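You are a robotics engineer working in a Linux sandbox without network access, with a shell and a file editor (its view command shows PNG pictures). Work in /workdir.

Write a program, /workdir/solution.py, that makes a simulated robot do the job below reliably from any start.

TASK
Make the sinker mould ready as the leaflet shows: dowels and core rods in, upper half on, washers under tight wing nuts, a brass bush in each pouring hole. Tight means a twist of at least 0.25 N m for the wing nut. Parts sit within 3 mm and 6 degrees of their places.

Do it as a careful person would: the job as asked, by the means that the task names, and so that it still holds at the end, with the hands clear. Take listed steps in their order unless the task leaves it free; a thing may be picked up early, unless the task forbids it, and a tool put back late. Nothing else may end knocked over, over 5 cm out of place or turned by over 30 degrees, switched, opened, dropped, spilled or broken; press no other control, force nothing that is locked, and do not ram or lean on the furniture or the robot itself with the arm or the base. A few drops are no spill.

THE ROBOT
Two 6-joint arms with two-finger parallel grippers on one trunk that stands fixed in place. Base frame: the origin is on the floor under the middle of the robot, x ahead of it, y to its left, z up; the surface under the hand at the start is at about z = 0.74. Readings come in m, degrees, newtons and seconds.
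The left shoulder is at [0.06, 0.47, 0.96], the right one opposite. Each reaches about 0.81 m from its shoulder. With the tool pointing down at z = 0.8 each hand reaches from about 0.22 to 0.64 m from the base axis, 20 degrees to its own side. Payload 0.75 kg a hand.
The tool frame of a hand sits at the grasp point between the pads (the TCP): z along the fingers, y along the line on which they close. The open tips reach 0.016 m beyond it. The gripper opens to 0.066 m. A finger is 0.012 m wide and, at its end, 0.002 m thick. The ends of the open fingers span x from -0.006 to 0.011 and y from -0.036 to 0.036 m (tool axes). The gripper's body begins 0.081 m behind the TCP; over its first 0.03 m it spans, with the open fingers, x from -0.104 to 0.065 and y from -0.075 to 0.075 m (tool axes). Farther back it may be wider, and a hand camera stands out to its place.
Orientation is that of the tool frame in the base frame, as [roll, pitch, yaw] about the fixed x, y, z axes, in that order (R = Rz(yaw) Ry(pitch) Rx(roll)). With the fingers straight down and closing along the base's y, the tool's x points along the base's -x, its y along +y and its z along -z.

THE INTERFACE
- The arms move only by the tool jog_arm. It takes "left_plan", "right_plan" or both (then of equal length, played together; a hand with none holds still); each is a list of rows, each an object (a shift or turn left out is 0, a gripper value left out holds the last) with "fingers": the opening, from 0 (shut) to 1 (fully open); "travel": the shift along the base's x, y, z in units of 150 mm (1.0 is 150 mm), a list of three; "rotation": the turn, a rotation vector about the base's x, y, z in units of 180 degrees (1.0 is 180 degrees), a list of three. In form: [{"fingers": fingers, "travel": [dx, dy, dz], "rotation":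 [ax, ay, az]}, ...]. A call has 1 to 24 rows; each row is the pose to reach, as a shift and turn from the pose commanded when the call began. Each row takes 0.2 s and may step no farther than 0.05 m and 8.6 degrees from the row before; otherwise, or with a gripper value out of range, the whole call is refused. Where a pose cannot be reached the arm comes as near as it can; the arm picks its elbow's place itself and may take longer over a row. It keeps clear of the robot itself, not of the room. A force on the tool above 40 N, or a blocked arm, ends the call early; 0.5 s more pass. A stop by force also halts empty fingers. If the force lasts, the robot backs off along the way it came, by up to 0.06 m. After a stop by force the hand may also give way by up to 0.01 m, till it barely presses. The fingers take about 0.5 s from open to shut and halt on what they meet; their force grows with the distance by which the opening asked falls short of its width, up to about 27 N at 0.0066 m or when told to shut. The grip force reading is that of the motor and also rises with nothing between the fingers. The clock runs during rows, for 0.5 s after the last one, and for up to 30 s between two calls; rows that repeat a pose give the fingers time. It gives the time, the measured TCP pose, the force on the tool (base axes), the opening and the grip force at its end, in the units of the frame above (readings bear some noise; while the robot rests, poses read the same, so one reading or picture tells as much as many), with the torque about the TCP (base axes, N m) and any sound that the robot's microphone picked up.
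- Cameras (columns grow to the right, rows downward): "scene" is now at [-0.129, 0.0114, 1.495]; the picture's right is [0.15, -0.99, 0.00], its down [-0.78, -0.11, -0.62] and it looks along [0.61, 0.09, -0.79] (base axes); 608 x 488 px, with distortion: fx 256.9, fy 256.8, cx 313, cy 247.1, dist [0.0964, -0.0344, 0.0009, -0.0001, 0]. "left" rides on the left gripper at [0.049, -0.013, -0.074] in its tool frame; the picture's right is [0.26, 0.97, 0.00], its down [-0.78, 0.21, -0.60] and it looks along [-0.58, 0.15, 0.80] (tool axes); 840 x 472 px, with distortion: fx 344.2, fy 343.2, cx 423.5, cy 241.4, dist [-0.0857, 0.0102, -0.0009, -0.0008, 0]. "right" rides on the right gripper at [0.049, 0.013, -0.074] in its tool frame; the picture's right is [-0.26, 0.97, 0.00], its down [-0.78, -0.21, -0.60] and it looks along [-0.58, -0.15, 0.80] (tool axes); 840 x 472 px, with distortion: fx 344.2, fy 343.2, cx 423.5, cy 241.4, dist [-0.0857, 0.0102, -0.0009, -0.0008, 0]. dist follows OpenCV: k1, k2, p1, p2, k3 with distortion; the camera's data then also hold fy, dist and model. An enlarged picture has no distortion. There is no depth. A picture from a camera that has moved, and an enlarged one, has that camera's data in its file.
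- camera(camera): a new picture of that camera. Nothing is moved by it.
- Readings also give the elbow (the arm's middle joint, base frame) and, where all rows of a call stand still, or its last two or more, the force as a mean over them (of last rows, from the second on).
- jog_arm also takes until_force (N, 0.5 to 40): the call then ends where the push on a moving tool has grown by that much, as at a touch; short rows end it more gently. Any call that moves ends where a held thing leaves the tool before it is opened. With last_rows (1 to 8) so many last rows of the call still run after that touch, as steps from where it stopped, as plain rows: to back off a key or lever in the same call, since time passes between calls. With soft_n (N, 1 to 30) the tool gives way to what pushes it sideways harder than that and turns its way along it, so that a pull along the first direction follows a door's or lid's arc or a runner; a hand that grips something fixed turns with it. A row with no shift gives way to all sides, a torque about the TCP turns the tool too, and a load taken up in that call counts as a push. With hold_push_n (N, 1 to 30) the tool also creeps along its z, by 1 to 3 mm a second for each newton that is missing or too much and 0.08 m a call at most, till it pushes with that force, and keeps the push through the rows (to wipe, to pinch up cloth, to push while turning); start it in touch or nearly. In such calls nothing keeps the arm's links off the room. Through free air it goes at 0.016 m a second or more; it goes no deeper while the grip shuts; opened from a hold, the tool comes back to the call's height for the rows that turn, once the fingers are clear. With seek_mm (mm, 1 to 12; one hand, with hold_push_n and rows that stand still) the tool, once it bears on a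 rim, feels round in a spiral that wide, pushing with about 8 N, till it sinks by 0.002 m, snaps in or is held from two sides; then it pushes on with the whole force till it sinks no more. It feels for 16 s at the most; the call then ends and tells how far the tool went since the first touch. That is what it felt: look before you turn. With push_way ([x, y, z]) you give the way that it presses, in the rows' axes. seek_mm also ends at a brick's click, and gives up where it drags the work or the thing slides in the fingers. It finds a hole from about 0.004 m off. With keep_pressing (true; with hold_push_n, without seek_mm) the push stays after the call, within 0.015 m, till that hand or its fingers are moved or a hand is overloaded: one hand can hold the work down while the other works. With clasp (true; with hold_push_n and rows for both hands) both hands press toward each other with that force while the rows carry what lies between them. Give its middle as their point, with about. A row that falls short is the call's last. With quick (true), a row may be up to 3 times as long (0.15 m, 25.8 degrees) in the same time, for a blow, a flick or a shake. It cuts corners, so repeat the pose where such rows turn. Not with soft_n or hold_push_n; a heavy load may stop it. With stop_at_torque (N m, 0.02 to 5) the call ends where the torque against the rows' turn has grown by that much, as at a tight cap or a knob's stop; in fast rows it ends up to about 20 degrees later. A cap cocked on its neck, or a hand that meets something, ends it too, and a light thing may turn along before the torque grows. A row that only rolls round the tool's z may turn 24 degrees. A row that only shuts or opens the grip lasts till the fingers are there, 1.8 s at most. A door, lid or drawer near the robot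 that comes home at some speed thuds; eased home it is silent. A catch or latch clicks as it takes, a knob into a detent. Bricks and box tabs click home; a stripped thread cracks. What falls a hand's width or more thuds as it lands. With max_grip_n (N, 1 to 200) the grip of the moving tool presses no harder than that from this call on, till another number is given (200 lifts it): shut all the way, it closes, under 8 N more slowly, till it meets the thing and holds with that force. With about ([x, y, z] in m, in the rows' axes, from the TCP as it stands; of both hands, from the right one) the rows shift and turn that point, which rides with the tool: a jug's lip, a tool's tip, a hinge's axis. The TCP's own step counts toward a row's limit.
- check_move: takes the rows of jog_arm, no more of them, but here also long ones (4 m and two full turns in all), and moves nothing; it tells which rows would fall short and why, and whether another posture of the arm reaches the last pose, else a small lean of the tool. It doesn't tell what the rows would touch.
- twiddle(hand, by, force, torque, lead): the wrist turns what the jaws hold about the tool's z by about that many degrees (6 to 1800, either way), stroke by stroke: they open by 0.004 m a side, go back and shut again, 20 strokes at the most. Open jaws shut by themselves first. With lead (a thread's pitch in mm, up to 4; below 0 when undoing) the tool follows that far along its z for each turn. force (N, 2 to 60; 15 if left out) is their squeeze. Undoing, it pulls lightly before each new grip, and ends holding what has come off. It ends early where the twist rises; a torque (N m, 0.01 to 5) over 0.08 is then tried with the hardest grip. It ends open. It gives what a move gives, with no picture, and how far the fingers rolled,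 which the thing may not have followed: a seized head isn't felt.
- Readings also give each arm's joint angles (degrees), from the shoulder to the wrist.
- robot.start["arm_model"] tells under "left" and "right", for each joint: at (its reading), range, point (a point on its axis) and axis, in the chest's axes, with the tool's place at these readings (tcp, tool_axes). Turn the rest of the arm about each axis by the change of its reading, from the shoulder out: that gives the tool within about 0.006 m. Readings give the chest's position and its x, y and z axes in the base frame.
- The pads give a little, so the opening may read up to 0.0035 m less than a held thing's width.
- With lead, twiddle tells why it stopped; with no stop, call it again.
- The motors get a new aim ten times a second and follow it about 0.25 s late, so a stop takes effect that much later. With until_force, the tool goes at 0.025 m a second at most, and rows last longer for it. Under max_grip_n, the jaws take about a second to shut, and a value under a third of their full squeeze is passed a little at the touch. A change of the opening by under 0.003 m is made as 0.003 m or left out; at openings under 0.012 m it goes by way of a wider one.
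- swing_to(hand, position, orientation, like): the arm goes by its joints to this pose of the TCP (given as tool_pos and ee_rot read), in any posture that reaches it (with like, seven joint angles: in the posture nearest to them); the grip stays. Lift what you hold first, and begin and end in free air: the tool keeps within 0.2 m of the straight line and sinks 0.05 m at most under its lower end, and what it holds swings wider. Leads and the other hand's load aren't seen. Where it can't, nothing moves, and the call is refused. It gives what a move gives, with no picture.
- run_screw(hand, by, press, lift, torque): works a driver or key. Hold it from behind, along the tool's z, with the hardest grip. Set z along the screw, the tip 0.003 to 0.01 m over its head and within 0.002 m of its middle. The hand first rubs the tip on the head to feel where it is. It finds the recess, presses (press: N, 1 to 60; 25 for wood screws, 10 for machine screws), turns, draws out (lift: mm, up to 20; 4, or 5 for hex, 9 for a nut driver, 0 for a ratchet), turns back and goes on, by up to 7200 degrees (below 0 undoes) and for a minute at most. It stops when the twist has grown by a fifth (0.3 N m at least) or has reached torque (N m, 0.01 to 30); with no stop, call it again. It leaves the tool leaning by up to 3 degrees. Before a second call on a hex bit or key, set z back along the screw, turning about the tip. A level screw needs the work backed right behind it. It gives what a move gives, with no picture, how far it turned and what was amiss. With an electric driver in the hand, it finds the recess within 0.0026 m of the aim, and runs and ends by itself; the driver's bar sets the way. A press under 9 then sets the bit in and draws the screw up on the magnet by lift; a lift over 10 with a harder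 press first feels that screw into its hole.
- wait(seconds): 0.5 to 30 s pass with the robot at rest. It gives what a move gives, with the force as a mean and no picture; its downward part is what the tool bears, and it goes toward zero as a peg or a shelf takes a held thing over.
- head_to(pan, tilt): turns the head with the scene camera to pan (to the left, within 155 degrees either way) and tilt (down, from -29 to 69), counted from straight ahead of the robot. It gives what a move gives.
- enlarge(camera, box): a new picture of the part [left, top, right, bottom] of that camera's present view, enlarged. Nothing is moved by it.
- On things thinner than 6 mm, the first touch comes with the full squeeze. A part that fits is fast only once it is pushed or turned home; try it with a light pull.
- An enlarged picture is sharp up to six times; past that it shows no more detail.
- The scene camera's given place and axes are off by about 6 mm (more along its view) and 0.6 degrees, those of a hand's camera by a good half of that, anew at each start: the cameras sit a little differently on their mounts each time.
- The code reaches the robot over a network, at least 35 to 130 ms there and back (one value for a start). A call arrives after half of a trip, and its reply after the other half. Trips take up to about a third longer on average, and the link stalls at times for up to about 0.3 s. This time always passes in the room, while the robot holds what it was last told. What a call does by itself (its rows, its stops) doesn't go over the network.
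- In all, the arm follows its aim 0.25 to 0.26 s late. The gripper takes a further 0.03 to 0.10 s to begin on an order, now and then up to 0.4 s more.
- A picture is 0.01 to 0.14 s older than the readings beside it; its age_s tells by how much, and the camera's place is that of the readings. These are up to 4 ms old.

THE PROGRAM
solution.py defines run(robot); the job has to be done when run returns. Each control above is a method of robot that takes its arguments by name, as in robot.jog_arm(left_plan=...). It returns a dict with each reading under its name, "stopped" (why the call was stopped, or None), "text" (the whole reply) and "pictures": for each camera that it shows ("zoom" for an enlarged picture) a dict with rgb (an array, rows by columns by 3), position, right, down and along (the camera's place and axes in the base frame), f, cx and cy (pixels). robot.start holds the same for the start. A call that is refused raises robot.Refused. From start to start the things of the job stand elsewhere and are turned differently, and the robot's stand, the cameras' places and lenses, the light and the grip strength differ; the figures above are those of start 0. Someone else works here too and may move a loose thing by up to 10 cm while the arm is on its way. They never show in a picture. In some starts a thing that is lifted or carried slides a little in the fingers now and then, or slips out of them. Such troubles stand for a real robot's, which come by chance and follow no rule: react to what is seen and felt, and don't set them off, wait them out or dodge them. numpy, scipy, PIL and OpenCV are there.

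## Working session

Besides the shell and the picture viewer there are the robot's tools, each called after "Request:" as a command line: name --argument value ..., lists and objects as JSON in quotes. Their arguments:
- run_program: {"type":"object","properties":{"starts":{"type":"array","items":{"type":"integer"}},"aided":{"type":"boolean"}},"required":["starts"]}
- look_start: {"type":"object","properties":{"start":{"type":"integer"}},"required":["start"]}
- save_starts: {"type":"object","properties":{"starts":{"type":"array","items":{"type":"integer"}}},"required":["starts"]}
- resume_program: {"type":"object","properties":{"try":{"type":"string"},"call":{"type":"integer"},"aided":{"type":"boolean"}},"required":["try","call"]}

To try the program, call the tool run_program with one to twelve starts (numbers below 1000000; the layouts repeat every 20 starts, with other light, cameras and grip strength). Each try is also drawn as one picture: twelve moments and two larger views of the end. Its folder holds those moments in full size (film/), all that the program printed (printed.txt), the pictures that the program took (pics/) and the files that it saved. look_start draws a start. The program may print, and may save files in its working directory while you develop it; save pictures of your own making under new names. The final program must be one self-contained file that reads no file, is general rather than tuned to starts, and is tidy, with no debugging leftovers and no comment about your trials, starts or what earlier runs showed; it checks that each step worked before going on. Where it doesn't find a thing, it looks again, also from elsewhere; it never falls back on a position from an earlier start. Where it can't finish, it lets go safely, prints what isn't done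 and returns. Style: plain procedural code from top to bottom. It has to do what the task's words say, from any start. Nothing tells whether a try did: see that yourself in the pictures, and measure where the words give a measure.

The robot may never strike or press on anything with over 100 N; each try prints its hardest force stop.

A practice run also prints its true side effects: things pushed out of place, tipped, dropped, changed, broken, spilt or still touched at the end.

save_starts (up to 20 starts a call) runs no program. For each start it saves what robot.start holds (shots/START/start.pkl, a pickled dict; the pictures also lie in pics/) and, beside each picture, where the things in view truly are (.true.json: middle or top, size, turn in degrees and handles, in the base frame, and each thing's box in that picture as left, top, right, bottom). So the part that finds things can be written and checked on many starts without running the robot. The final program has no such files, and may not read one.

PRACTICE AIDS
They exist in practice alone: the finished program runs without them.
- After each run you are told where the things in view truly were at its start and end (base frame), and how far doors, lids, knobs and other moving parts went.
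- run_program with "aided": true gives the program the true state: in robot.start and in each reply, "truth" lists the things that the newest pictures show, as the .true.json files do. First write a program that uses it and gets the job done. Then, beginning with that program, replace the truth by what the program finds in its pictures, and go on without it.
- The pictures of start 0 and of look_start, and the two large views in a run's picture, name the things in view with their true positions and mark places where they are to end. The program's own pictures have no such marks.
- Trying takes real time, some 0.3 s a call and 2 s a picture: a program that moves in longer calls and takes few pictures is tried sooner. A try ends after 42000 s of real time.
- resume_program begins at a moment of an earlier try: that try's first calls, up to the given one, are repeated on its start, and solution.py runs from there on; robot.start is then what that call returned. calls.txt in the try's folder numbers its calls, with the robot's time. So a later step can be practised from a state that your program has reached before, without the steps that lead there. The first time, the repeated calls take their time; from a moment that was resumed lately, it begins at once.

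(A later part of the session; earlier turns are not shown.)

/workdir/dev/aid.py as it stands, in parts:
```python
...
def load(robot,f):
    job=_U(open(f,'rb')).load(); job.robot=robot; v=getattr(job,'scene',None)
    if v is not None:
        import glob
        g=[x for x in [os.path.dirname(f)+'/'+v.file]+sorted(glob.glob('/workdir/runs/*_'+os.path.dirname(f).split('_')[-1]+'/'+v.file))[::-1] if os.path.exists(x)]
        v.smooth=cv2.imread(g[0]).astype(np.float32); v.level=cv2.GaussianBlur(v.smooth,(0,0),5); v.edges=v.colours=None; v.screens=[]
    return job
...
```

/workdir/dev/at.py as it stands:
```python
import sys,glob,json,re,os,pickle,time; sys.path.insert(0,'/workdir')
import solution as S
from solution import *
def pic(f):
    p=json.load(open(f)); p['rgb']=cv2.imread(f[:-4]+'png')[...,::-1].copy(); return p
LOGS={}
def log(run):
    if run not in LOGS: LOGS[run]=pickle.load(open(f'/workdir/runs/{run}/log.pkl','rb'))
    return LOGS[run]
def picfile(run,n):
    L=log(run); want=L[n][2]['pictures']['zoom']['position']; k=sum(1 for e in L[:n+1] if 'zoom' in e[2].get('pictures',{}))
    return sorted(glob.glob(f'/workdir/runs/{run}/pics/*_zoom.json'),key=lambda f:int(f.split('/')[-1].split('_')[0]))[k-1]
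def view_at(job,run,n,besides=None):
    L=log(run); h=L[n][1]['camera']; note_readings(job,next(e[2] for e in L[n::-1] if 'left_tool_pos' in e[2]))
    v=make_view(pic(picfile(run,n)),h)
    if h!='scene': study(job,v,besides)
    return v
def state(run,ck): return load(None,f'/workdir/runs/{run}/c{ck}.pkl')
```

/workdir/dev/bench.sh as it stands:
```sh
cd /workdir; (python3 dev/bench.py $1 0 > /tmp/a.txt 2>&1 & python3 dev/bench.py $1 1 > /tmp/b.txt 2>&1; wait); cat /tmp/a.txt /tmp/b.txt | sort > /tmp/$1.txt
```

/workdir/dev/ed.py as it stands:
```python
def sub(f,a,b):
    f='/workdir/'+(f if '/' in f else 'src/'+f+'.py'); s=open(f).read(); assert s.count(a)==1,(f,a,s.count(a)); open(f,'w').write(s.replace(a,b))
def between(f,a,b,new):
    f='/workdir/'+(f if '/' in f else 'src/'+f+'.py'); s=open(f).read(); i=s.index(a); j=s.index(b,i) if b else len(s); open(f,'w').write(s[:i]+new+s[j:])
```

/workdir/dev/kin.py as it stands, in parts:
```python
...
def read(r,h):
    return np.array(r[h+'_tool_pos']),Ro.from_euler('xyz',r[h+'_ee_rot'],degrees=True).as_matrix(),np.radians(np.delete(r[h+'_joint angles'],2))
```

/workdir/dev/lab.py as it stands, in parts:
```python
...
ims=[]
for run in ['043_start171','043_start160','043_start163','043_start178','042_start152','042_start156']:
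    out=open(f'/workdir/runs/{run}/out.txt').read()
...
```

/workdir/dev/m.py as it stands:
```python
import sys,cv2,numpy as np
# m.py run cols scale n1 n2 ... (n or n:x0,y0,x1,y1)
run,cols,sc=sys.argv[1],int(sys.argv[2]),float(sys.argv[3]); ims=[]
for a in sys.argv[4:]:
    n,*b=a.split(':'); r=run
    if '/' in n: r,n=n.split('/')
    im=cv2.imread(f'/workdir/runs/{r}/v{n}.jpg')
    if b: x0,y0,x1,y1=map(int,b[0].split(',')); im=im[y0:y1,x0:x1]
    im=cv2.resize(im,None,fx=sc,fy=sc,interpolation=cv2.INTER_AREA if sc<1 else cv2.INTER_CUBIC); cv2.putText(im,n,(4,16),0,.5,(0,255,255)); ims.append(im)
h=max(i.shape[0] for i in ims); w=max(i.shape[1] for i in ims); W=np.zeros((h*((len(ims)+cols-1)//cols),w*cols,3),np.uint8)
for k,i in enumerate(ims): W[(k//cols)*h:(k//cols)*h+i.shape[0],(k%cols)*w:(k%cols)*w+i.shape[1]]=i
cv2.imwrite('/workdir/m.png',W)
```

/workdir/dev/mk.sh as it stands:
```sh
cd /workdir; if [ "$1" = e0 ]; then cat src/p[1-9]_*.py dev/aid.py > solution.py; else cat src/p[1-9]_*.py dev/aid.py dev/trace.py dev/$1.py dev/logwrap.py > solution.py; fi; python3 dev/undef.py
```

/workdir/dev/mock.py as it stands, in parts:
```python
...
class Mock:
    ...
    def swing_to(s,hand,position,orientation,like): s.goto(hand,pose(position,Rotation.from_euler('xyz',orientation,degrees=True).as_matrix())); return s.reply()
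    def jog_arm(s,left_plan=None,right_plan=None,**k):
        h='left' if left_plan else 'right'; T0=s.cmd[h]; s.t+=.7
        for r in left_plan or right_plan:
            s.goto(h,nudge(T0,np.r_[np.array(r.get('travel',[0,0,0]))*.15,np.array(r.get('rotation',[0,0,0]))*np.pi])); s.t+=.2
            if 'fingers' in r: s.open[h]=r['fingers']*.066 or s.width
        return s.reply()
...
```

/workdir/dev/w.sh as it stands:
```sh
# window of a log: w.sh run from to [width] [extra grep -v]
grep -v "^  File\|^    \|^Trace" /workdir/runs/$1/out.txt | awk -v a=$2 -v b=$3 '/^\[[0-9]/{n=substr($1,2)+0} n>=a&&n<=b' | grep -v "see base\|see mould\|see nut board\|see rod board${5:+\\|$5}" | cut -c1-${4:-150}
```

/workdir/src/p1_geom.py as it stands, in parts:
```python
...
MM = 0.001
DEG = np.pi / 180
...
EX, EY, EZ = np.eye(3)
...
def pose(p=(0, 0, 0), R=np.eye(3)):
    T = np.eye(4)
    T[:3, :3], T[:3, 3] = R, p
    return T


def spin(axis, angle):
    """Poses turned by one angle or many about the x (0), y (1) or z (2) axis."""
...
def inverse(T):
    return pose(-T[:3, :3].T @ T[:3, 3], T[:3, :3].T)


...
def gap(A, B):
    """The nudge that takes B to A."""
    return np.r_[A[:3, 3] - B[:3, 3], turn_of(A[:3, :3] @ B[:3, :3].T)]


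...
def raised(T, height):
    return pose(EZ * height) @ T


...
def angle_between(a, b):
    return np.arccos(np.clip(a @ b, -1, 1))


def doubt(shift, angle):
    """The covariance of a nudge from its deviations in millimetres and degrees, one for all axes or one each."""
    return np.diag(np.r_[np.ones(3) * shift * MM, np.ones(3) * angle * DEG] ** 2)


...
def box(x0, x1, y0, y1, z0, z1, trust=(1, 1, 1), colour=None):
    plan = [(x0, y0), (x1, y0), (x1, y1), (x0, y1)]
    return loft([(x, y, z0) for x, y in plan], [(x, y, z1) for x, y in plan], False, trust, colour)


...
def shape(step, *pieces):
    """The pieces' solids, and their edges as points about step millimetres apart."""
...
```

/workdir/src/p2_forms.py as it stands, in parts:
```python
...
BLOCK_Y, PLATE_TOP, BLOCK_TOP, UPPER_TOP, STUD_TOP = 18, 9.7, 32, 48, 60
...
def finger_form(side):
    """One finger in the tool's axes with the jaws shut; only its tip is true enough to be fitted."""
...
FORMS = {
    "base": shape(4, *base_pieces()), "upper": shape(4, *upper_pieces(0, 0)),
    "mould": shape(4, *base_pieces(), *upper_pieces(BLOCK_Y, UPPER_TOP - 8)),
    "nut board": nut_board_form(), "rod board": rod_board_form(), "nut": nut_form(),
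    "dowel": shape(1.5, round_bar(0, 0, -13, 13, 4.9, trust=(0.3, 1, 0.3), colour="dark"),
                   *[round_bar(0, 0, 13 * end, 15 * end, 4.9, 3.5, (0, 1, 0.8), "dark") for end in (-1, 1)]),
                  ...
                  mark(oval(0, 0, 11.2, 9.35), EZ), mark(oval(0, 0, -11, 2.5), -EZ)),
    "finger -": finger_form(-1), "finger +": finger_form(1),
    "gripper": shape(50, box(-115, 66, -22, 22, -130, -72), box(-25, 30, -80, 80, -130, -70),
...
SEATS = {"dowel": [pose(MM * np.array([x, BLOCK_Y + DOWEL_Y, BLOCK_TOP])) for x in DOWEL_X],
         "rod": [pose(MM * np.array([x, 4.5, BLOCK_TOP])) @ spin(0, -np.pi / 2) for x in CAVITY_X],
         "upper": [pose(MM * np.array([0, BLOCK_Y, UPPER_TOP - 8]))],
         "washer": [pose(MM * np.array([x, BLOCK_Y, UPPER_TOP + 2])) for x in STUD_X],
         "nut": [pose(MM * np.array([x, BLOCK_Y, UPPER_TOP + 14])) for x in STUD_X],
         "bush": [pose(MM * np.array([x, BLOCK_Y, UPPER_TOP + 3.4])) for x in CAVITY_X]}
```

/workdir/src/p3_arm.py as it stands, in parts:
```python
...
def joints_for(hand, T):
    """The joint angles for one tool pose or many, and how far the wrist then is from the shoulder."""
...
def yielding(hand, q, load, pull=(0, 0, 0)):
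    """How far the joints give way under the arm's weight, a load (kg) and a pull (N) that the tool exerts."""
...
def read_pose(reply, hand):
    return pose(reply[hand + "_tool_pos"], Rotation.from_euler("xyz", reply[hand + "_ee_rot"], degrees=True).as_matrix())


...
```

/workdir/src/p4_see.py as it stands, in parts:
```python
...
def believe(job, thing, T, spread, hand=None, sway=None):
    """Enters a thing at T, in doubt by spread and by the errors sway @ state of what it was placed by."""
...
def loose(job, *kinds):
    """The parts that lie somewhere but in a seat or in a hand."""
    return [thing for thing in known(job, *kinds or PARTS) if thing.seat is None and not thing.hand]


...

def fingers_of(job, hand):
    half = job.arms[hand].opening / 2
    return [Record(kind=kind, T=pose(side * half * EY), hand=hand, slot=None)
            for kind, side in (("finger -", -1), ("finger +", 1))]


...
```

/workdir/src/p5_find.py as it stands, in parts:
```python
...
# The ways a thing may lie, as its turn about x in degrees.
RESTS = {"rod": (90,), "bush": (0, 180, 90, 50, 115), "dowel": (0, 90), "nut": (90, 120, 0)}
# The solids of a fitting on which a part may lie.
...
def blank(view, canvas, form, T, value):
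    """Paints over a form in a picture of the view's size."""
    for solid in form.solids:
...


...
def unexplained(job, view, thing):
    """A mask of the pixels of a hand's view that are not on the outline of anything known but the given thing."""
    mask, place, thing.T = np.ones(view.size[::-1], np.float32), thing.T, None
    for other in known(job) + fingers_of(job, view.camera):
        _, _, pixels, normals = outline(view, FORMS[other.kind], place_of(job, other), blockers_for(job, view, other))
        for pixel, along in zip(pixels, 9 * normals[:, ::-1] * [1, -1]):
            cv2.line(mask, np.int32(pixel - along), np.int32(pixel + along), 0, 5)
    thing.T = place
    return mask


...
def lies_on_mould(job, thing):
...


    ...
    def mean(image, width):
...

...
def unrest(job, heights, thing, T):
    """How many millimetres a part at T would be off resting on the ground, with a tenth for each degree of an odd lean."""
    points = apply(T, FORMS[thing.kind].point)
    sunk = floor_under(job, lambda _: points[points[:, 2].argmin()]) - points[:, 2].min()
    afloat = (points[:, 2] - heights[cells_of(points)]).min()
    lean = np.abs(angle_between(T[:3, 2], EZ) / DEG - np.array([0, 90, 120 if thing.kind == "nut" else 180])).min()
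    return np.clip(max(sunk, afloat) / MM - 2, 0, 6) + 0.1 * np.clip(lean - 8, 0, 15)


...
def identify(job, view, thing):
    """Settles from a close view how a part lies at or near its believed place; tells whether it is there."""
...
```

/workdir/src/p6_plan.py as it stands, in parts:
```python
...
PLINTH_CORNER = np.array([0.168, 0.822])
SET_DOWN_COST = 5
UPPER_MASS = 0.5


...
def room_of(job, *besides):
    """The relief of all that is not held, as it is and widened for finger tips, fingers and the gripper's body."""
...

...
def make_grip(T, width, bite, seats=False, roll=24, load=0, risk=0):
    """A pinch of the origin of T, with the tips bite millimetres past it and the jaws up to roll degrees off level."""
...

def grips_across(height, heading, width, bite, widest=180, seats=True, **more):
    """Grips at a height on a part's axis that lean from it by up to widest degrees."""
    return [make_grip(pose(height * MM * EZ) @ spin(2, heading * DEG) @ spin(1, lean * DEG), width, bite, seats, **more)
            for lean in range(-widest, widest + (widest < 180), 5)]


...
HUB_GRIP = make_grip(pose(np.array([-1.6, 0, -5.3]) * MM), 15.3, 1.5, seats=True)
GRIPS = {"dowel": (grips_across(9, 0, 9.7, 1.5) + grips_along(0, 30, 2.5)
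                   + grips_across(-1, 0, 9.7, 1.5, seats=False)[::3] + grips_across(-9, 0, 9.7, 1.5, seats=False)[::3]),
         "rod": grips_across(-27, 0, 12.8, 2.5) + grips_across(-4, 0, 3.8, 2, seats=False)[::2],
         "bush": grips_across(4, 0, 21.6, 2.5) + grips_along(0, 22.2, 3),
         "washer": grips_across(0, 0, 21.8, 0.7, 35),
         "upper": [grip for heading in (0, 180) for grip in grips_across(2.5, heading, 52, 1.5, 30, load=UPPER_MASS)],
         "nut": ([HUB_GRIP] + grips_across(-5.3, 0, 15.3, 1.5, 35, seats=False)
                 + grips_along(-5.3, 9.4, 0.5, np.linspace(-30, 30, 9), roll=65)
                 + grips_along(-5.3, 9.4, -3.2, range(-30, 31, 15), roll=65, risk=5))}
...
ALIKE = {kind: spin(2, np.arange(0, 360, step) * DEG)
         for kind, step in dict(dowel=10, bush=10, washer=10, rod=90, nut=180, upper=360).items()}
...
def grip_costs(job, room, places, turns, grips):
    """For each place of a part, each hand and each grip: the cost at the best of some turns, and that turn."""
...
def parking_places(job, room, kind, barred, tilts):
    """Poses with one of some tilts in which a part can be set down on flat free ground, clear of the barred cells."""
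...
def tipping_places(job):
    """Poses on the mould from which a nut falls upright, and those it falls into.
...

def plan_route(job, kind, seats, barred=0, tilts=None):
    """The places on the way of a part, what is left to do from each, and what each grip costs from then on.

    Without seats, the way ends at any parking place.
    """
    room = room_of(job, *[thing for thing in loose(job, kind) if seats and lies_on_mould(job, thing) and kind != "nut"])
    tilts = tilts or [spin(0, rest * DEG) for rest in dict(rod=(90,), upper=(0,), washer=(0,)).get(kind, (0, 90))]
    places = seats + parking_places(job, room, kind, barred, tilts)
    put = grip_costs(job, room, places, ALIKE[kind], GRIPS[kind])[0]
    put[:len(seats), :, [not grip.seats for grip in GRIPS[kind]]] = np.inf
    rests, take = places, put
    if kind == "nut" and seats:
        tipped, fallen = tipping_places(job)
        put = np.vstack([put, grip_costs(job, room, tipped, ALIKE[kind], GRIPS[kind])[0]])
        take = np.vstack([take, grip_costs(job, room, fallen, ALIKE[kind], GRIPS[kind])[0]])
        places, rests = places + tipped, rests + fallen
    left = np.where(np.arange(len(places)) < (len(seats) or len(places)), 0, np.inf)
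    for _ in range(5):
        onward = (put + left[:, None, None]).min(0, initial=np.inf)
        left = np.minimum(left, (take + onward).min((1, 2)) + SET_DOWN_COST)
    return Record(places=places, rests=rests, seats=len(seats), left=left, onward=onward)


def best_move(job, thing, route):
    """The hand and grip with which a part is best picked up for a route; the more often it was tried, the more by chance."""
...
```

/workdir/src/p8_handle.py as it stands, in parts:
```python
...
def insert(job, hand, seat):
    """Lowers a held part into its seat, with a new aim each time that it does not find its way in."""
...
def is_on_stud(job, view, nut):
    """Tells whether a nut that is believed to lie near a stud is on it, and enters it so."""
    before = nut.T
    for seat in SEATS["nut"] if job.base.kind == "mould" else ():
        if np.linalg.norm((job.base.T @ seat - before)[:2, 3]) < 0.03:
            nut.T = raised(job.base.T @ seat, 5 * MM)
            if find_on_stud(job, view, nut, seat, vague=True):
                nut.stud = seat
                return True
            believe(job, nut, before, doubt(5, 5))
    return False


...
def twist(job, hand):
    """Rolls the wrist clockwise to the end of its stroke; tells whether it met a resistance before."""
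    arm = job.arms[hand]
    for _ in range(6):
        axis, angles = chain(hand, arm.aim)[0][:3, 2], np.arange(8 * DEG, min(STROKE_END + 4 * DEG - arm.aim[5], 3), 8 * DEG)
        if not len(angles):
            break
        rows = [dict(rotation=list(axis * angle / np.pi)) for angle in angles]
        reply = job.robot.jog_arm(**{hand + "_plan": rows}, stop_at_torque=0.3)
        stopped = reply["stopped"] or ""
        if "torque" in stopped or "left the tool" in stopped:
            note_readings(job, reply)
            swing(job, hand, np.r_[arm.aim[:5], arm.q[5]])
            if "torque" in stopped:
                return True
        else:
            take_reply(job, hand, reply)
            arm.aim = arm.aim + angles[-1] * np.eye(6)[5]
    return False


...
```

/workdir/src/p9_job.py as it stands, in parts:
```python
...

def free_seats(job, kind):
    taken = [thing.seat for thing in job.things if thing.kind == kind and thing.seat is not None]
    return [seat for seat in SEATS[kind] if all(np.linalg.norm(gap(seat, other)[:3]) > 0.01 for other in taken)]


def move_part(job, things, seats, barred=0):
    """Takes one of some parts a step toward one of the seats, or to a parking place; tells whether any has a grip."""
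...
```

```bash
cd /workdir; python3 - <<'E'
import sys; sys.path.insert(0,'dev')
from ed import *
sub('p5_find','"nut": (90, 120, 0)}','"nut": (90, 120, 0, 180)}')
sub('p5_find','np.array([0, 90, 120 if thing.kind == "nut" else 180])).min()','np.array([0, 90, 180] + [120] * (thing.kind == "nut"))).min()')
sub('p5_find','''    """A mask of the pixels of a hand's view that are not on the outline of anything known but the given thing."""
    mask, place, thing.T = np.ones(view.size[::-1], np.float32), thing.T, None
''','''    """A mask of the pixels of a hand's view that are neither on the lettering nor on the outline of another thing."""
    mask, place, thing.T = np.ones(view.size[::-1], np.float32), thing.T, None
    if job.base.kind == "mould":
        blank(view, mask, FORMS["lettering"], job.base.T, 0)
''')
sub('p2_forms','''    "finger -": finger_form(-1)''','''    "lettering": shape(50, box(-34, 34, BLOCK_Y - 24, BLOCK_Y - 14.5, UPPER_TOP - 0.1, UPPER_TOP)),
    "finger -": finger_form(-1)''')
sub('p8_handle','''    for seat in SEATS["nut"] if job.base.kind == "mould" else ():''','''    for seat in free_seats(job, "nut") if job.base.kind == "mould" else ():''')
# move free_seats ahead of its first use
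sub('p9_job','''def free_seats(job, kind):
    taken = [thing.seat for thing in job.things if thing.kind == kind and thing.seat is not None]
    return [seat for seat in SEATS[kind] if all(np.linalg.norm(gap(seat, other)[:3]) > 0.01 for other in taken)]


''','')
sub('p4_see','''def fingers_of(job, hand):''','''def free_seats(job, kind):
    taken = [thing.seat for thing in job.things if thing.kind == kind and thing.seat is not None]
    return [seat for seat in SEATS[kind] if all(np.linalg.norm(gap(seat, other)[:3]) > 0.01 for other in taken)]


def fingers_of(job, hand):''')
sub('p6_plan','''def grips_across(height, heading, width, bite, widest=180, seats=True, **more):
    """Grips at a height on a part's axis that lean from it by up to widest degrees."""
    return [make_grip(pose(height * MM * EZ) @ spin(2, heading * DEG) @ spin(1, lean * DEG), width, bite, seats, **more)
            for lean in range(-widest, widest + (widest < 180), 5)]
''','''def grips_across(height, heading, width, bite, leans=range(-180, 180, 5), seats=True, **more):
    """Grips at a height on a part's axis that lean from it by some degrees."""
    return [make_grip(pose(height * MM * EZ) @ spin(2, heading * DEG) @ spin(1, lean * DEG), width, bite, seats, **more)
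            for lean in leans]
''')
sub('p6_plan','grips_across(0, 0, 21.8, 0.7, 35)','grips_across(0, 0, 21.8, 0.7, range(-35, 36, 5))')
sub('p6_plan','grips_across(2.5, heading, 52, 1.5, 30, load=UPPER_MASS)],','grips_across(2.5, heading, 52, 1.5, range(-30, 31, 5), load=0.5)],')
sub('p6_plan','UPPER_MASS = 0.5\n','')
sub('p6_plan','load=0.5)],','load=UPPER_MASS)],')
sub('p6_plan','SET_DOWN_COST = 5\n','SET_DOWN_COST = 5\nUPPER_MASS = 0.5\n')
sub('p6_plan','''         "upper": [grip for heading in (0, 180) for grip in grips_across(2.5, heading, 52, 1.5, range(-30, 31, 5), load=UPPER_MASS)],''',
'''         "upper": [grip for heading in (0, 180)
                   for grip in grips_across(2.5, heading, 52, 1.5, range(-30, 31, 5), load=UPPER_MASS)],''')
sub('p6_plan','''([HUB_GRIP] + grips_across(-5.3, 0, 15.3, 1.5, 35, seats=False)
''','''([HUB_GRIP] + grips_across(-5.3, 0, 15.3, 1.5, range(-35, 36, 5), seats=False)
                 + grips_across(-5.3, 0, 15.3, 0.5, range(160, 201, 10), seats=False, roll=35)
''')
between('p6_plan','def plan_route(','    left = np.where(','''def toppling_places(places):
    """Poses on its wing tips from which a nut falls on its side, and those of some places that it falls into."""
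    tips, lying = pose(9.5 * MM * EZ), [T for T in places if T[2, 2] < 0.5][::3]
    return [raised(T @ tips @ spin(0, 67 * DEG) @ inverse(tips), -6 * MM) for T in lying], lying


def plan_route(job, kind, seats, barred=0, tilts=None):
    """The places on the way of a part, what is left to do from each, and what each grip costs from then on.

    Without seats, the way ends at any parking place.
    """
    def costs_at(places):
        return grip_costs(job, room, places, ALIKE[kind], GRIPS[kind])[0]

    room = room_of(job, *[thing for thing in loose(job, kind) if seats and lies_on_mould(job, thing) and kind != "nut"])
    tilts = tilts or [spin(0, rest * DEG) for rest in dict(rod=(90,), upper=(0,), washer=(0,)).get(kind, (0, 90))]
    places = seats + parking_places(job, room, kind, barred, tilts)
    put = costs_at(places)
    put[:len(seats), :, [not grip.seats for grip in GRIPS[kind]]] = np.inf
    rests, take = places, put
    if kind == "nut":
        for tipped, fallen in [toppling_places(places)] + ([tipping_places(job)] if seats else []):
            put, take = np.vstack([put, costs_at(tipped)]), np.vstack([take, costs_at(fallen)])
            places, rests = places + tipped, rests + fallen
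''')
E
bash dev/mk.sh e0; cat > dev/t8.py <<'E'
from at import *
run='043_start171'
job=state(run,1)
job=state(run,858)
nut=job.things[13]
print(nut.T)
v=view_at(job,run,847)
nut.T=pose([0.3684,-0.3766,0.7477])@spin(0,np.pi/2); believe(job,nut,nut.T,doubt(5,5))
print(identify(job,v,nut),(nut.T[:3,3]*1e3).round(1),angle_between(nut.T[:3,2],EZ)/DEG)
t=time.time()
r=plan_route(job,'nut',[job.base.T@s for s in free_seats(job,'nut')]); m=best_move(job,nut,r)
print(time.time()-t,m.cost,m.effort,m.hand,[g is m.grip for g in GRIPS['nut']].index(True),len(r.places))
E
cd dev; python3 t8.py; cd ..; bash dev/bench.sh nut; diff /tmp/nut.txt /tmp/nut_before.txt | cut -c1-120
```

```text
[[ 0.49  0.87 -0.02  0.37]
 [-0.84  0.48  0.24 -0.37]
 [ 0.22 -0.1   0.97  0.76]
 [ 0.    0.    0.    1.  ]]
True [ 372.2 -374.9  749.1] 165.7920319008136
1.2123486995697021 43.95151652159927 2.861352702797607 right 17 1153
1c1
< 100/k1 nut ok 91/86 None s0.76 m0.91 | 124/83 s0.63 margin 0.24
---
> 100/k1 nut ok 91/86 None s0.76 m0.91 
3c3
< 101/k0 nut ok 91/87 None s0.75 m0.90 | 123/86 s0.57 margin 0.49
---
> 101/k0 nut ok 91/87 None s0.75 m0.90 
6c6
< 102/k2 nut ok 92/119 None s0.71 m0.92 | 124/119 s0.58 margin 0.50
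---
> 102/k2 nut ok 92/119 None s0.71 m0.92 
9,10c9,10
< 104/k1 nut ok 120/138 None s0.78 m0.86 
< 104/k2 nut ok 88/23 None s0.75 m0.93 
---
> 104/k1 nut ok 84/136 None s0.57 m0.86 
> 104/k2 nut ok 88/23 None s0.76 m0.93 
16c16
< 107/k2 nut ok 81/19 None s0.72 m0.92 | 110/84 s0.65 margin 0.64
---
> 107/k2 nut ok 81/19 None s0.76 m0.92 | 110/84 s0.65 margin 0.72
19c19
< 109/k4 nut ok 137/145 None s0.80 m0.37 | 83/143 s0.60 margin 0.14
---
> 109/k4 nut ok 137/145 None s0.80 m0.37 | 83/143 s0.60 margin 0.11
27c27
< 113/k1 nut ok 91/79 None s0.73 m0.90 | 127/77 s0.62 margin 0.39
---
> 113/k1 nut ok 91/79 None s0.73 m0.90 
32c32
< 115/k5 nut ok 86/19 None s0.76 m0.89 
---
> 115/k5 nut ok 85/19 None s0.76 m0.90 
```

```bash
cd /workdir; bash dev/w.sh 043_start163 395 470 200 | head -50; echo; bash dev/w.sh 043_start178 200 226 200; for p in 160:677 174:628 179:522; do s=${p%:*}; n=${p#*:}; echo; bash dev/w.sh 043_start$s $((n-12)) $((n+22)) 170 | head -12; done
```

```text
[396]   see dowel  0.79 w40 [-0.0, 0.1, -0.1, -0.3, -0.1, 0.0] err[-4.5, 1.8, -0.1] tilt 0/180
[396] SEATED dowel#3 [-0.1, -0.0, -0.1] 0.3
[396]   see dowel  NOT SEEN [0.0, 0.0, 0.0, 0.0, 0.0, 0.0] err[-5.2, 1.7, 0.0] tilt 0/0
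[399]   see dowel  0.78 w40 [-0.1, 0.0, 0.4, -0.3, -0.3, -0.0] err[-5.4, 1.7, 0.4] tilt 0/0
[399] SEATED dowel#4 [-0.0, -0.1, 0.4] 0.4
[402]   see rod  0.83 w110 [0.0, -0.2, 0.3, -0.4, -0.4, 0.1] err[-5.2, 1.7, 0.3] tilt 90/1
[402] SEATED rod#8 [0.2, 0.0, 0.3] 0.4
[402]   see rod  0.80 w115 [-0.8, 0.1, 0.3, 0.2, 0.1, 0.4] err[-5.1, 1.9, 0.3] tilt 90/1
[402] SEATED rod#6 [-0.1, -0.8, 0.3] 0.5
[402]   see rod  0.82 w52 [-0.1, -0.2, 0.4, 0.3, 0.2, 0.3] err[-5.6, 1.6, 0.4] tilt 90/1
[402] SEATED rod#7 [0.2, -0.1, 0.4] 0.3
[402]   see rod  0.82 w29 [0.7, -0.1, 0.4, -0.0, -0.0, 0.6] err[-5.9, 1.7, 0.4] tilt 90/1
[402] SEATED rod#5 [0.1, 0.7, 0.4] 0.6
[402]   see rod  NOT SEEN [0.0, 0.0, 0.0, 0.0, 0.0, 0.0] err[-6.7, 1.8, 0.0] tilt 90/1
[404]   see rod  0.81 w83 [0.8, -0.3, 0.2, 0.7, -0.4, 0.7] err[-5.9, 1.5, 0.2] tilt 90/1
[404] SEATED rod#9 [0.3, 0.8, 0.2] 0.8
[404] PICK upper#10 [600.3, -223.0, 760.4] up [0.0, 0.01, 1.0] right grip 11 cost 3.4/1.4
[408]   see upper  0.84 w147 [-0.1, 0.1, 0.2, 0.1, 0.3, -0.0] err[-4.9, 2.1, 0.6] tilt 0/0
[410]   see upper  0.81 w103 [-0.0, -0.0, -0.2, -0.1, 0.3, 0.1] err[-4.9, 2.1, 0.4] tilt 0/0
[411]   jaws 62.0 -> 61.7 N 0.1
[416]   jaws 0.0 -> 52.0 N 32.2
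!! the right arm stopped: stopped in row 11 (right hand): the arm was blocked; the commanded pose is now the measured one
[417] CLEAR
[420]   see upper held 0.80 w89 [0.3, -0.1, -0.1, 2.1, -0.3, -0.1] err[-5.2, 2.0, 0.8] tilt 5/5
[420] SET DOWN [480.0, -470.0, 748.0] [0. 0. 1.] q [-1. 49. 76.  1. 79. -0.]
!! the right arm stopped: stopped in row 6 (right hand): the force on the tool passed its limit at 40 N (the readings are from after the stop); the commanded pose is now the measured one
[424]   see upper held 0.80 w89 [0.0, -0.0, -0.0, 0.1, -0.0, 0.1] err[-4.8, 2.0, 0.6] tilt 12/12
[424] SET DOWN [490.0, -450.0, 748.0] [0. 0. 1.] q [ 2. 51. 72.  2. 81.  1.]
!! the right arm stopped: stopped in row 8 (right hand): the force on the tool passed its limit at 40 N (the readings are from after the stop); the commanded pose is now the measured one
[428]   see upper held 0.79 w89 [-0.0, -0.0, -0.0, 0.0, -0.0, 0.0] err[-5.1, 1.7, 0.8] tilt 20/20
[428] SET DOWN [460.0, -450.0, 748.0] [0. 0. 1.] q [ 2. 46. 82.  2. 75.  1.]
[433]   see upper held 0.82 w89 [0.1, 0.0, -0.0, -0.2, -0.1, -0.1] err[-4.6, 2.3, 0.1] tilt 1/1
[441]   jaws 62.0 -> 62.1 N 0.0
[443]   see upper  0.82 w132 [0.1, -0.3, 0.3, 0.0, 0.1, -0.3] err[-4.3, 1.6, 0.3] tilt 0/0
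[455]   see upper  0.84 w315 [-0.4, -0.5, -0.2, -0.1, -0.2, 0.1] err[-4.7, 1.0, 0.1] tilt 0/0
[455] SURVEY doubts [] rss 290
[457]   see dowel  0.69 w42 [-0.9, 0.5, 1.8, -0.9, 3.5, 0.0] err[-5.5, 2.0, 1.8] tilt 4/180
[457] SEATED dowel#3 [-0.5, -0.9, 1.8] 3.6
[457]   see dowel  NOT SEEN [0.0, 0.0, 0.0, 0.0, 0.0, 0.0] err[-5.1, 1.5, 0.0] tilt 0/0
[459]   see dowel  0.77 w43 [-0.0, 0.0, -0.2, -0.2, 0.0, -0.0] err[-5.2, 1.5, -0.2] tilt 0/0
[459] SEATED dowel#4 [-0.0, -0.0, -0.2] 0.2
[461]   see rod  0.83 w86 [0.3, -0.2, 0.1, -0.3, 0.1, -0.0] err[-4.8, 1.4, 0.1] tilt 90/1
[461] SEATED rod#8 [0.2, 0.3, 0.1] 0.1
[461]   see rod  0.79 w83 [-0.5, 0.0, 0.1, 0.4, 0.2, 0.5] err[-4.8, 1.6, 0.1] tilt 90/1
[461] SEATED rod#6 [-0.0, -0.5, 0.1] 0.5
[461]   see rod  0.82 w49 [0.1, -0.2, 0.2, 0.2, 0.1, 0.3] err[-5.3, 1.4, 0.2] tilt 90/1
[461] SEATED rod#7 [0.2, 0.1, 0.2] 0.3
[461]   see rod  0.83 w21 [1.1, -0.1, 0.2, -0.0, 0.4, 0.2] err[-5.4, 1.5, 0.3] tilt 90/1
[461] SEATED rod#5 [0.1, 1.1, 0.2] 0.4
[461]   see rod  NOT SEEN [0.0, 0.0, 0.0, 0.0, 0.0, 0.0] err[-6.6, 1.6, 0.0] tilt 90/1

[200]   see dowel held 0.76 w36 [0.0, -0.1, -0.3, 0.5, -0.0, 0.2] err[1.0, -3.9, 0.4] tilt 1/4
[205]   see dowel held 0.78 w36 [0.1, -0.1, -0.1, 0.7, 0.1, 0.3] err[0.3, -4.0, 0.3] tilt 1/4
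[205]   misfit [[0.6, 0.3, 22.3]] F [6.4 7.7 1. ]
[208]   misfit [[0.6, 0.6, 18.9]] F [6.5 8.2 1.3]
[211]   misfit [[0.4, 1.2, 19.5]] F [5.7 9.7 1.3]
[214]   misfit [[-0.4, -0.0, 17.0]] F [4.8 8.4 0.3]
[215]   misfit [[-1.2, -0.8, 11.1]] F [5.8 9.3 1.3]
[216]   misfit [[-0.6, -0.3, 10.5]] F [6.2 9.  1. ]
[217]   misfit [[-0.4, -0.1, 5.0]] F [ 7.9 11.   0.8]
[218]   misfit [[-0.4, 0.5, 1.4]] F [ 8.6 12.1  1.2]
[219]   misfit [[-0.1, 1.3, 0.9]] F [ 8.9 13.7  4.7]
[220]   misfit [[0.0, 1.3, 0.9]] F [-11.3 -18.2   6.3]
[220]   misfit [[0.0, 1.3, 0.9]] F [-11.3 -18.2   6.3]
[220]   misfit [[0.0, 1.3, 0.9]] F [-11.3 -18.2   6.3]
[220]   misfit [[0.0, 1.3, 0.9]] F [-11.3 -18.2   6.3]
[220]   misfit [[0.0, 1.3, 0.9]] F [-11.3 -18.2   6.3]
[221]   jaws 19.7 -> 19.8 N 0.3
[223]   see dowel  0.68 w44 [0.3, 0.8, 3.2, 1.6, -0.1, 0.0] err[0.9, -2.4, 3.2] tilt 2/0
[223] !UNSEATED dowel#4 [-0.8, 0.2, 3.2] 1.6
!! the dowel does not sit right
[223] CLEAR

[665]   jaws 58.0 -> 58.3 N 0.1
[667]   on stud 1.1 yaw -141 (-145) tilt 0
[667] SEATED nut#14 [-0.3, 0.2, 1.1] 0.1
[667] PICK nut#13 [375.5, -375.1, 760.1] up [0.0, 1.0, -0.07] right grip 25 cost 31.9/0.6
[669]   see nut  0.74 w154 [0.7, -1.8, -1.4, 5.0, 1.1, -1.9] tilt 94
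[671]   see nut  0.73 w135 [0.2, -0.2, -0.0, 9.6, 0.7, 0.1] tilt 95
[672]   jaws 19.4 -> 19.4 N 0.0
[677]   jaws 0.0 -> 9.7 N 29.1
!! the right arm stopped: stopped in row 6 (right hand): the held thing left the tool; the commanded pose is now the measured one
[678] CLEAR
[692] discover scene [('nut#13', [370.5, -375.1, 758.5])]
[692] SURVEY doubts [] rss 338

[618]   see nut  0.79 w153 [0.2, 0.0, -0.0, 2.2, -0.3, -0.2] err[163.9, -175.5, -43.2] tilt 87/0
[620]   see nut  0.79 w152 [-0.2, 0.3, 0.1, 1.7, 0.2, 0.2] err[163.8, -175.3, -43.1] tilt 86/0
[622]   see nut  0.73 w149 [0.1, -0.1, -0.0, 1.5, 1.3, -0.9] err[163.8, -175.4, -43.2] tilt 87/0
[623]   jaws 19.4 -> 19.1 N 0.1
[628]   jaws 0.0 -> 9.3 N 32.9
!! the right arm stopped: stopped in row 9 (right hand): the held thing left the tool; the commanded pose is now the measured one
[629] CLEAR
[644] discover scene [('nut#13', [495.9, -253.4, 759.2])]
[644] SURVEY doubts [] rss 287
[646] inspect nut#13 True [495.9, -253.4, 759.2] [0.5, -0.2, -0.9] err[167.4, -163.6, -44.6] tilt 119/0
[646] PICK nut#13 [496.4, -253.6, 758.4] up [-0.01, 0.88, -0.48] right grip 20 cost 39.1/7.4
[648]   see nut  0.78 w165 [-0.2, 0.1, 0.3, -0.2, 0.1, -0.3] err[167.3, -163.5, -44.3] tilt 119/0

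[510]   jaws 31.8 -> 31.6 N 0.1
[512]   see washer  0.81 w79 [-0.0, -0.0, -0.1, 0.1, -0.3, -0.0] err[-0.8, 4.5, -0.1] tilt 0/0
[512] SEATED washer#12 [-0.0, 0.0, -0.1] 0.3
[512] PICK washer#11 [381.8, -299.3, 761.8] up [0.02, 0.01, 1.0] right grip 11 cost 3.4/0.6
[514]   see washer  0.83 w77 [0.3, -0.2, 0.1, -0.2, -0.5, -0.0] err[1.1, 5.5, 0.8] tilt 2/0
[516]   see washer  0.85 w75 [0.0, 0.1, 0.0, -0.5, -1.3, -0.1] err[1.1, 5.6, 0.9] tilt 3/0
[517]   jaws 31.8 -> 31.6 N 0.2
[522]   jaws 0.0 -> 19.5 N 33.2
!! the right arm stopped: stopped in row 7 (right hand): the held thing left the tool; the commanded pose is now the measured one
[523] CLEAR
[537] discover scene [('washer#11', [385.4, -302.1, 755.4])]
[537] SURVEY doubts [] rss 343
```

```bash
cd /workdir; cat dev/rd.py; python3 dev/rd.py 043_start163 right 410 434; python3 dev/m.py 043_start163 2 0.8 410 420 424 428
```

```text
import sys,pickle; sys.path.insert(0,'/workdir')
from solution import *
# rd.py run hand a b : readings
L=pickle.load(open(f'/workdir/runs/{sys.argv[1]}/log.pkl','rb')); h=sys.argv[2]
for n in range(int(sys.argv[3]),int(sys.argv[4])+1):
    k,a,r=L[n]
    if h+'_tool_pos' in r and (h+'_plan' in a or a.get('hand')==h):
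        T=read_pose(r,h); q,re=joints_for(h,T)
        print(n,k[:3],len(a.get(h+'_plan',[])),(T[:3,3]*1e3).round().astype(int),'z',T[:3,2].round(2),'reach %.3f'%re,'F',np.round(r[h+'_wrist_force']).astype(int),'o%.1f'%(r[h+'_opening']*1e3),(r['stopped'] or '')[:20])
411 jog 1 [ 603 -232  790] z [ 0.05  0.41 -0.91] reach 0.556 F [-5 -2  4] o61.7 
412 swi 0 [ 603 -233  784] z [ 0.06  0.41 -0.91] reach 0.554 F [11  3 -2] o61.7 
413 swi 0 [ 603 -232  781] z [ 0.06  0.41 -0.91] reach 0.552 F [12  3  0] o61.7 
414 swi 0 [ 603 -232  778] z [ 0.07  0.41 -0.91] reach 0.551 F [11  2  0] o61.7 
415 swi 0 [ 603 -232  774] z [ 0.08  0.41 -0.91] reach 0.550 F [12  4 -1] o61.7 
416 jog 1 [ 602 -233  773] z [ 0.08  0.41 -0.91] reach 0.548 F [4 1 0] o52.0 
417 jog 11 [ 590 -231  778] z [ 0.02  0.42 -0.91] reach 0.548 F [-5 -1 -3] o52.0 stopped in row 11 (r
418 jog 15 [ 598 -222  870] z [ 0.04  0.45 -0.89] reach 0.561 F [  1   0 -12] o52.0 
419 swi 0 [ 599 -217  876] z [ 0.04  0.48 -0.88] reach 0.562 F [ -6  -2 -10] o52.0 
421 jog 20 [ 584 -220  863] z [-0.02  0.49 -0.87] reach 0.556 F [-8 -2 -4] o52.0 stopped in row 6 (ri
422 jog 6 [ 591 -209  881] z [ 0.    0.53 -0.85] reach 0.560 F [  3   1 -10] o52.0 
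423 swi 0 [ 591 -203  886] z [-0.    0.56 -0.83] reach 0.561 F [-4 -1 -9] o52.0 
425 jog 20 [ 579 -201  891] z [-0.05  0.58 -0.81] reach 0.559 F [-2 -2 -3] o52.0 stopped in row 8 (ri
426 jog 6 [ 584 -191  909] z [-0.04  0.63 -0.78] reach 0.563 F [-4 -2 -9] o52.0 
427 swi 0 [ 584 -184  917] z [-0.04  0.66 -0.75] reach 0.564 F [-12  -5  -8] o52.0 
429 jog 20 [ 554 -277  854] z [-0.14  0.46 -0.87] reach 0.536 F [19  4 -9] o52.0 
430 jog 20 [ 504 -396  808] z [-0.31  0.17 -0.94] reach 0.509 F [ 15   2 -11] o52.0 
431 jog 11 [ 472 -453  796] z [-0.41  0.02 -0.91] reach 0.494 F [ 15   1 -12] o52.0 
432 jog 6 [ 472 -453  777] z [-0.4   0.02 -0.91] reach 0.493 F [-3  0 -1] o52.0 
434 swi 0 [ 472 -453  770] z [-0.4   0.02 -0.91] reach 0.493 F [-4  0  0] o52.0 
```

View /workdir/m.png

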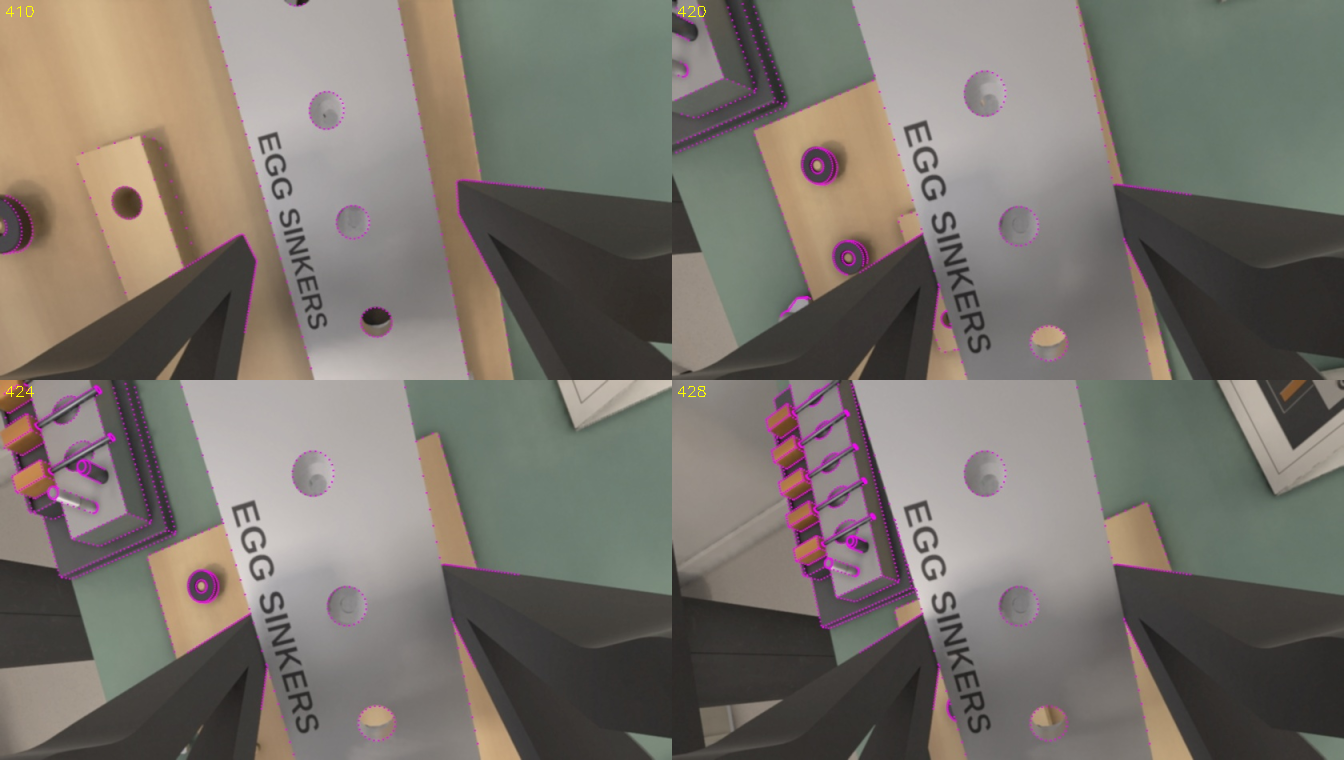

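```bash
cd /workdir; cat > dev/sag2.py <<'E'
from at import *
rows=[]
for d in sorted(glob.glob('/workdir/runs/04[23]_*')):
    run=d.split('/')[-1]; out=open(d+'/out.txt').read(); L=pickle.load(open(d+'/log.pkl','rb'))
    for m in re.finditer(r'\[(\d+)\] PICK upper.* (left|right) ',out):
        n0,h=int(m[1]),m[2]; held=False
        for n in range(n0,min(n0+80,len(L))):
            k,a,r=L[n]
            if h+'_opening' not in r: continue
            if abs(r[h+'_opening']-.052)<.002: held=True
            elif held: break
            if held and k=='swing_to' and a['hand']==h and r[h+'_tool_pos'][2]>0.81:
                aim=np.delete(np.array(a['like']),2)*DEG*([1]*6 if h=='right' else [-1,1,1,-1,1,-1])
                q,re_=joints_for(h,read_pose(r,h))
                rows.append((run,n,aim-q,yielding(h,q,0),yielding(h,q,.5)-yielding(h,q,0)))
for j in range(6):
    y=np.array([r[2][j]-r[3][j] for r in rows])/DEG; x=np.array([r[4][j] for r in rows])/DEG
    k=x@y/(x@x); print(j,'gain %.2f'%k,'x rms %.2f'%np.sqrt((x**2).mean()),'resid %.2f'%np.std(y-k*x),len(x))
last=None
for r in rows:
    if r[0]!=last and abs(r[4][3])>1*DEG: print(r[0],r[1],((r[2]-r[3])/DEG).round(1),(r[4]/DEG).round(1)); last=r[0]
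E
cd dev; python3 sag2.py
```

```text
0 gain nan x rms 0.00 resid nan 545
1 gain 0.84 x rms 0.61 resid 0.56 545
2 gain -0.00 x rms 0.40 resid 0.60 545
3 gain 0.09 x rms 0.70 resid 0.14 545
4 gain 0.51 x rms 0.34 resid 0.43 545
5 gain -2514676017585.96 x rms 0.00 resid 0.23 545
042_start145 402 [-0.1 -0.7 -0.5 -0.2 -0.1  0.3] [ 0.  -0.6 -0.4  1.5 -0.4 -0. ]
043_start162 471 [-0.1 -0.7 -0.   0.1  0.3 -0. ] [ 0.  -0.7 -0.4  1.1 -0.5 -0. ]
043_start163 419 [ 0.  -1.7 -0.3  0.6 -0.1 -0. ] [ 0.  -0.6 -0.4  2.5 -0.2 -0. ]/workdir/dev/sag2.py:18: RuntimeWarning: invalid value encountered in scalar divide
  k=x@y/(x@x); print(j,'gain %.2f'%k,'x rms %.2f'%np.sqrt((x**2).mean()),'resid %.2f'%np.std(y-k*x),len(x))
```

```bash
cd /workdir; cat > dev/sag2.py <<'E'
from at import *
rows=[]
for d in sorted(glob.glob('/workdir/runs/04[123]_*')):
    run=d.split('/')[-1]; out=open(d+'/out.txt').read(); L=pickle.load(open(d+'/log.pkl','rb'))
    for m in re.finditer(r'\[(\d+)\] PICK upper.* (left|right) ',out):
        n0,h=int(m[1]),m[2]; held=False; last=None
        for n in range(n0,min(n0+80,len(L))):
            k,a,r=L[n]
            if h+'_opening' not in r: continue
            if abs(r[h+'_opening']-.052)<.002: held=True
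            elif held: break
            q,re_=joints_for(h,read_pose(r,h))
            if held and k=='swing_to' and a['hand']==h and r[h+'_tool_pos'][2]>0.818:
                aim=np.delete(np.array(a['like']),2)*DEG*([1]*6 if h=='right' else [-1,1,1,-1,1,-1])
                rows.append((run,n,aim-q,yielding(h,q,0),yielding(h,q,.5)-yielding(h,q,0),q-last,r[h+'_wrist_force'],r[h+'_moment']))
            last=q
for j in range(1,5):
    R=[r for r in rows if abs(r[5][j])>.15*DEG]
    y=np.array([r[2][j]-r[3][j] for r in R])/DEG; A=np.array([(r[4][j]/DEG,np.sign(r[5][j])) for r in R])
    k=np.linalg.lstsq(A,y,rcond=None)[0]; print(j,'gain, lag',k.round(2),'x rms %.2f'%np.sqrt((A[:,0]**2).mean()),'resid %.2f'%np.std(y-A@k),len(y))
print(np.mean([r[6] for r in rows],0),np.std([r[6] for r in rows],0))
seen=set()
for r in rows:
    if abs(r[4][3])>.7*DEG and r[0] not in seen: seen.add(r[0]); R=[s for s in rows if s[0]==r[0]]; print(r[0],len(R),'meas %.2f model %.2f own %.2f'%tuple(np.mean([(s[2][3],s[4][3],s[3][3]) for s in R],0)/DEG),'M',np.mean([s[7] for s in R],0).round(2))
E
cd dev; python3 sag2.py
```

```text
Traceback (most recent call last):
  File "/workdir/dev/sag2.py", line 4, in <module>
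    run=d.split('/')[-1]; out=open(d+'/out.txt').read(); L=pickle.load(open(d+'/log.pkl','rb'))
                                                                       ~~~~^^^^^^^^^^^^^^^^^^^
FileNotFoundError: [Errno 2] No such file or directory: '/workdir/runs/041_start128/log.pkl'
```

```bash
cd /workdir/dev; sed -i "s#glob.glob('/workdir/runs/04\[123\]_\*')#[os.path.dirname(f) for f in glob.glob('/workdir/runs/04[123]_*/log.pkl')]#" sag2.py; python3 sag2.py
```

```text
1 gain, lag [0.38 0.74] x rms 0.61 resid 0.69 56
2 gain, lag [0.42 0.52] x rms 0.40 resid 0.28 553
3 gain, lag [ 0.11 -0.07] x rms 0.87 resid 0.17 134
4 gain, lag [0.38 0.31] x rms 0.32 resid 0.29 615
[ 1.7   2.68 -4.81] [6.26 9.45 1.95]
041_start121 23 meas -0.07 model -0.77 own -0.11 M [-0.02  0.06 -0.02]
042_start145 26 meas 0.30 model 1.50 own 0.21 M [-0.12  0.09  0.05]
043_start162 27 meas 0.29 model 1.10 own 0.16 M [-0.1   0.01  0.03]
043_start163 41 meas 0.29 model 1.18 own 0.17 M [-0.08 -0.01  0.  ]
```

```bash
cd /workdir/dev; cat > t8.py <<'E'
from at import *
L=log('043_start163')
for n in (417,421,425):
    k,a,r=L[n]; print(n,r['text'][:420].replace('\n',' | ')); print(np.round([np.r_[np.array(x['travel'])*150,np.array(x['rotation'])*180] for x in a['right_plan']][:12],1))
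    print('t',L[n-1][2].get('time') or L[n-2][2].get('time'),r['time'])
E
python3 t8.py
```

```text
417 time: 575.1 | left_tool_pos: [0.2492, 0.4701, 1.0476] | left_ee_rot: [-180.0, -0.4, -180.0] | left_wrist_force: [-0.5, -0.3, 0.5] | left_moment: [0.0, 0.02, 0.03] | left_opening: 0.0661 | left_finger_force: 0.0 | left_joint angles: [-0.1, -32.2, 0.0, 121.8, 0.0, 90.8, -0.1] | left_elbow: [-0.049, 0.4698, 1.2462] | right_tool_pos: [0.5903, -0.2311, 0.7778] | right_ee_rot: [179.8, -24.7, 87.5] | right_wrist_force: [-4.9, -1.4, -3.4] | right_m
[[ 2.6  3.   9.2  1.1 -0.5 -0.5]
 [ 5.1  5.9 18.6  2.3 -1.1 -1. ]
 [ 4.3  6.1 27.6  2.3 -1.2 -1. ]
 [ 3.7  6.1 34.   2.4 -1.2 -0.9]
 [ 3.   6.1 40.4  2.4 -1.2 -0.9]
 [ 2.4  6.1 46.8  2.4 -1.2 -0.9]
 [ 4.2  6.7 52.7  2.6 -1.6 -0.9]
 [ 5.9  7.3 58.6  2.7 -2.  -0.9]
 [ 5.2  7.2 65.   2.8 -2.  -0.9]
 [ 4.6  7.2 71.4  2.8 -2.  -0.9]
 [ 4.6  7.2 71.4  2.8 -2.  -0.9]]
t 572.0 575.1
421 time: 582.1 | left_tool_pos: [0.2493, 0.4701, 1.0475] | left_ee_rot: [-180.0, -0.4, -180.0] | left_wrist_force: [-0.4, 0.5, -1.0] | left_moment: [-0.02, 0.01, 0.01] | left_opening: 0.0661 | left_finger_force: 0.1 | left_joint angles: [-0.1, -32.2, 0.0, 121.8, 0.0, 90.8, -0.1] | left_elbow: [-0.049, 0.4698, 1.2462] | right_tool_pos: [0.5842, -0.2199, 0.8628] | right_ee_rot: [-175.7, -28.9, 83.7] | right_wrist_force: [-7.8, -1.6, -3.9] | righ
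[[ -2.2   3.   -1.9   1.5   1.2  -0.4]
 [ -5.8   1.8   5.6   1.5   1.2  -0.4]
 [ -9.5   0.6  13.1   1.5   1.2  -0.4]
 [-13.3  -0.7  20.4   1.5   1.2  -0.4]
 [-14.2  -6.6  18.7   0.5   0.5   1.5]
 [-15.2 -12.5  17.1  -0.4  -0.2   3.4]
 [-16.2 -18.4  15.6  -1.3  -0.8   5.3]
 [-17.3 -24.3  14.1  -2.3  -1.5   7.3]
 [-18.4 -30.3  12.6  -3.1  -2.    9.2]
 [-19.6 -36.2  11.2  -4.   -2.6  11.2]
 [-20.9 -42.2   9.8  -4.9  -3.1  13.2]
 [-22.2 -48.1   8.5  -5.7  -3.6  15.1]]
t 579.5 582.1
425 time: 587.7 | left_tool_pos: [0.2493, 0.4701, 1.0475] | left_ee_rot: [-180.0, -0.4, -179.9] | left_wrist_force: [0.0, 0.3, 1.4] | left_moment: [0.01, 0.0, -0.01] | left_opening: 0.0661 | left_finger_force: 0.1 | left_joint angles: [-0.1, -32.1, 0.0, 121.8, 0.0, 90.8, -0.1] | left_elbow: [-0.049, 0.4698, 1.2462] | right_tool_pos: [0.579, -0.201, 0.8906] | right_ee_rot: [-170.6, -34.4, 79.0] | right_wrist_force: [-1.8, -2.0, -3.1] | right_mom
[[ -1.6   2.2  -0.9   1.    0.7  -0.2]
 [ -3.1   4.3  -1.8   1.9   1.5  -0.4]
 [ -5.8   3.4   8.3   2.    1.5  -0.4]
 [ -8.7   2.4  18.3   2.1   1.5  -0.3]
 [-11.8   1.3  28.3   2.1   1.5  -0.3]
 [-15.    0.1  38.2   2.1   1.5  -0.3]
 [-18.4  -1.1  48.    2.2   1.5  -0.2]
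 [-21.9  -2.4  57.6   2.2   1.5  -0.2]
 [-25.6  -3.8  67.2   2.2   1.5  -0.2]
 [-29.5  -5.2  76.7   2.2   1.5  -0.2]
 [-33.5  -6.7  86.1   2.2   1.5  -0.1]
 [-37.7  -8.2  95.4   2.2   1.5  -0.1]]
t 584.7 587.7
```

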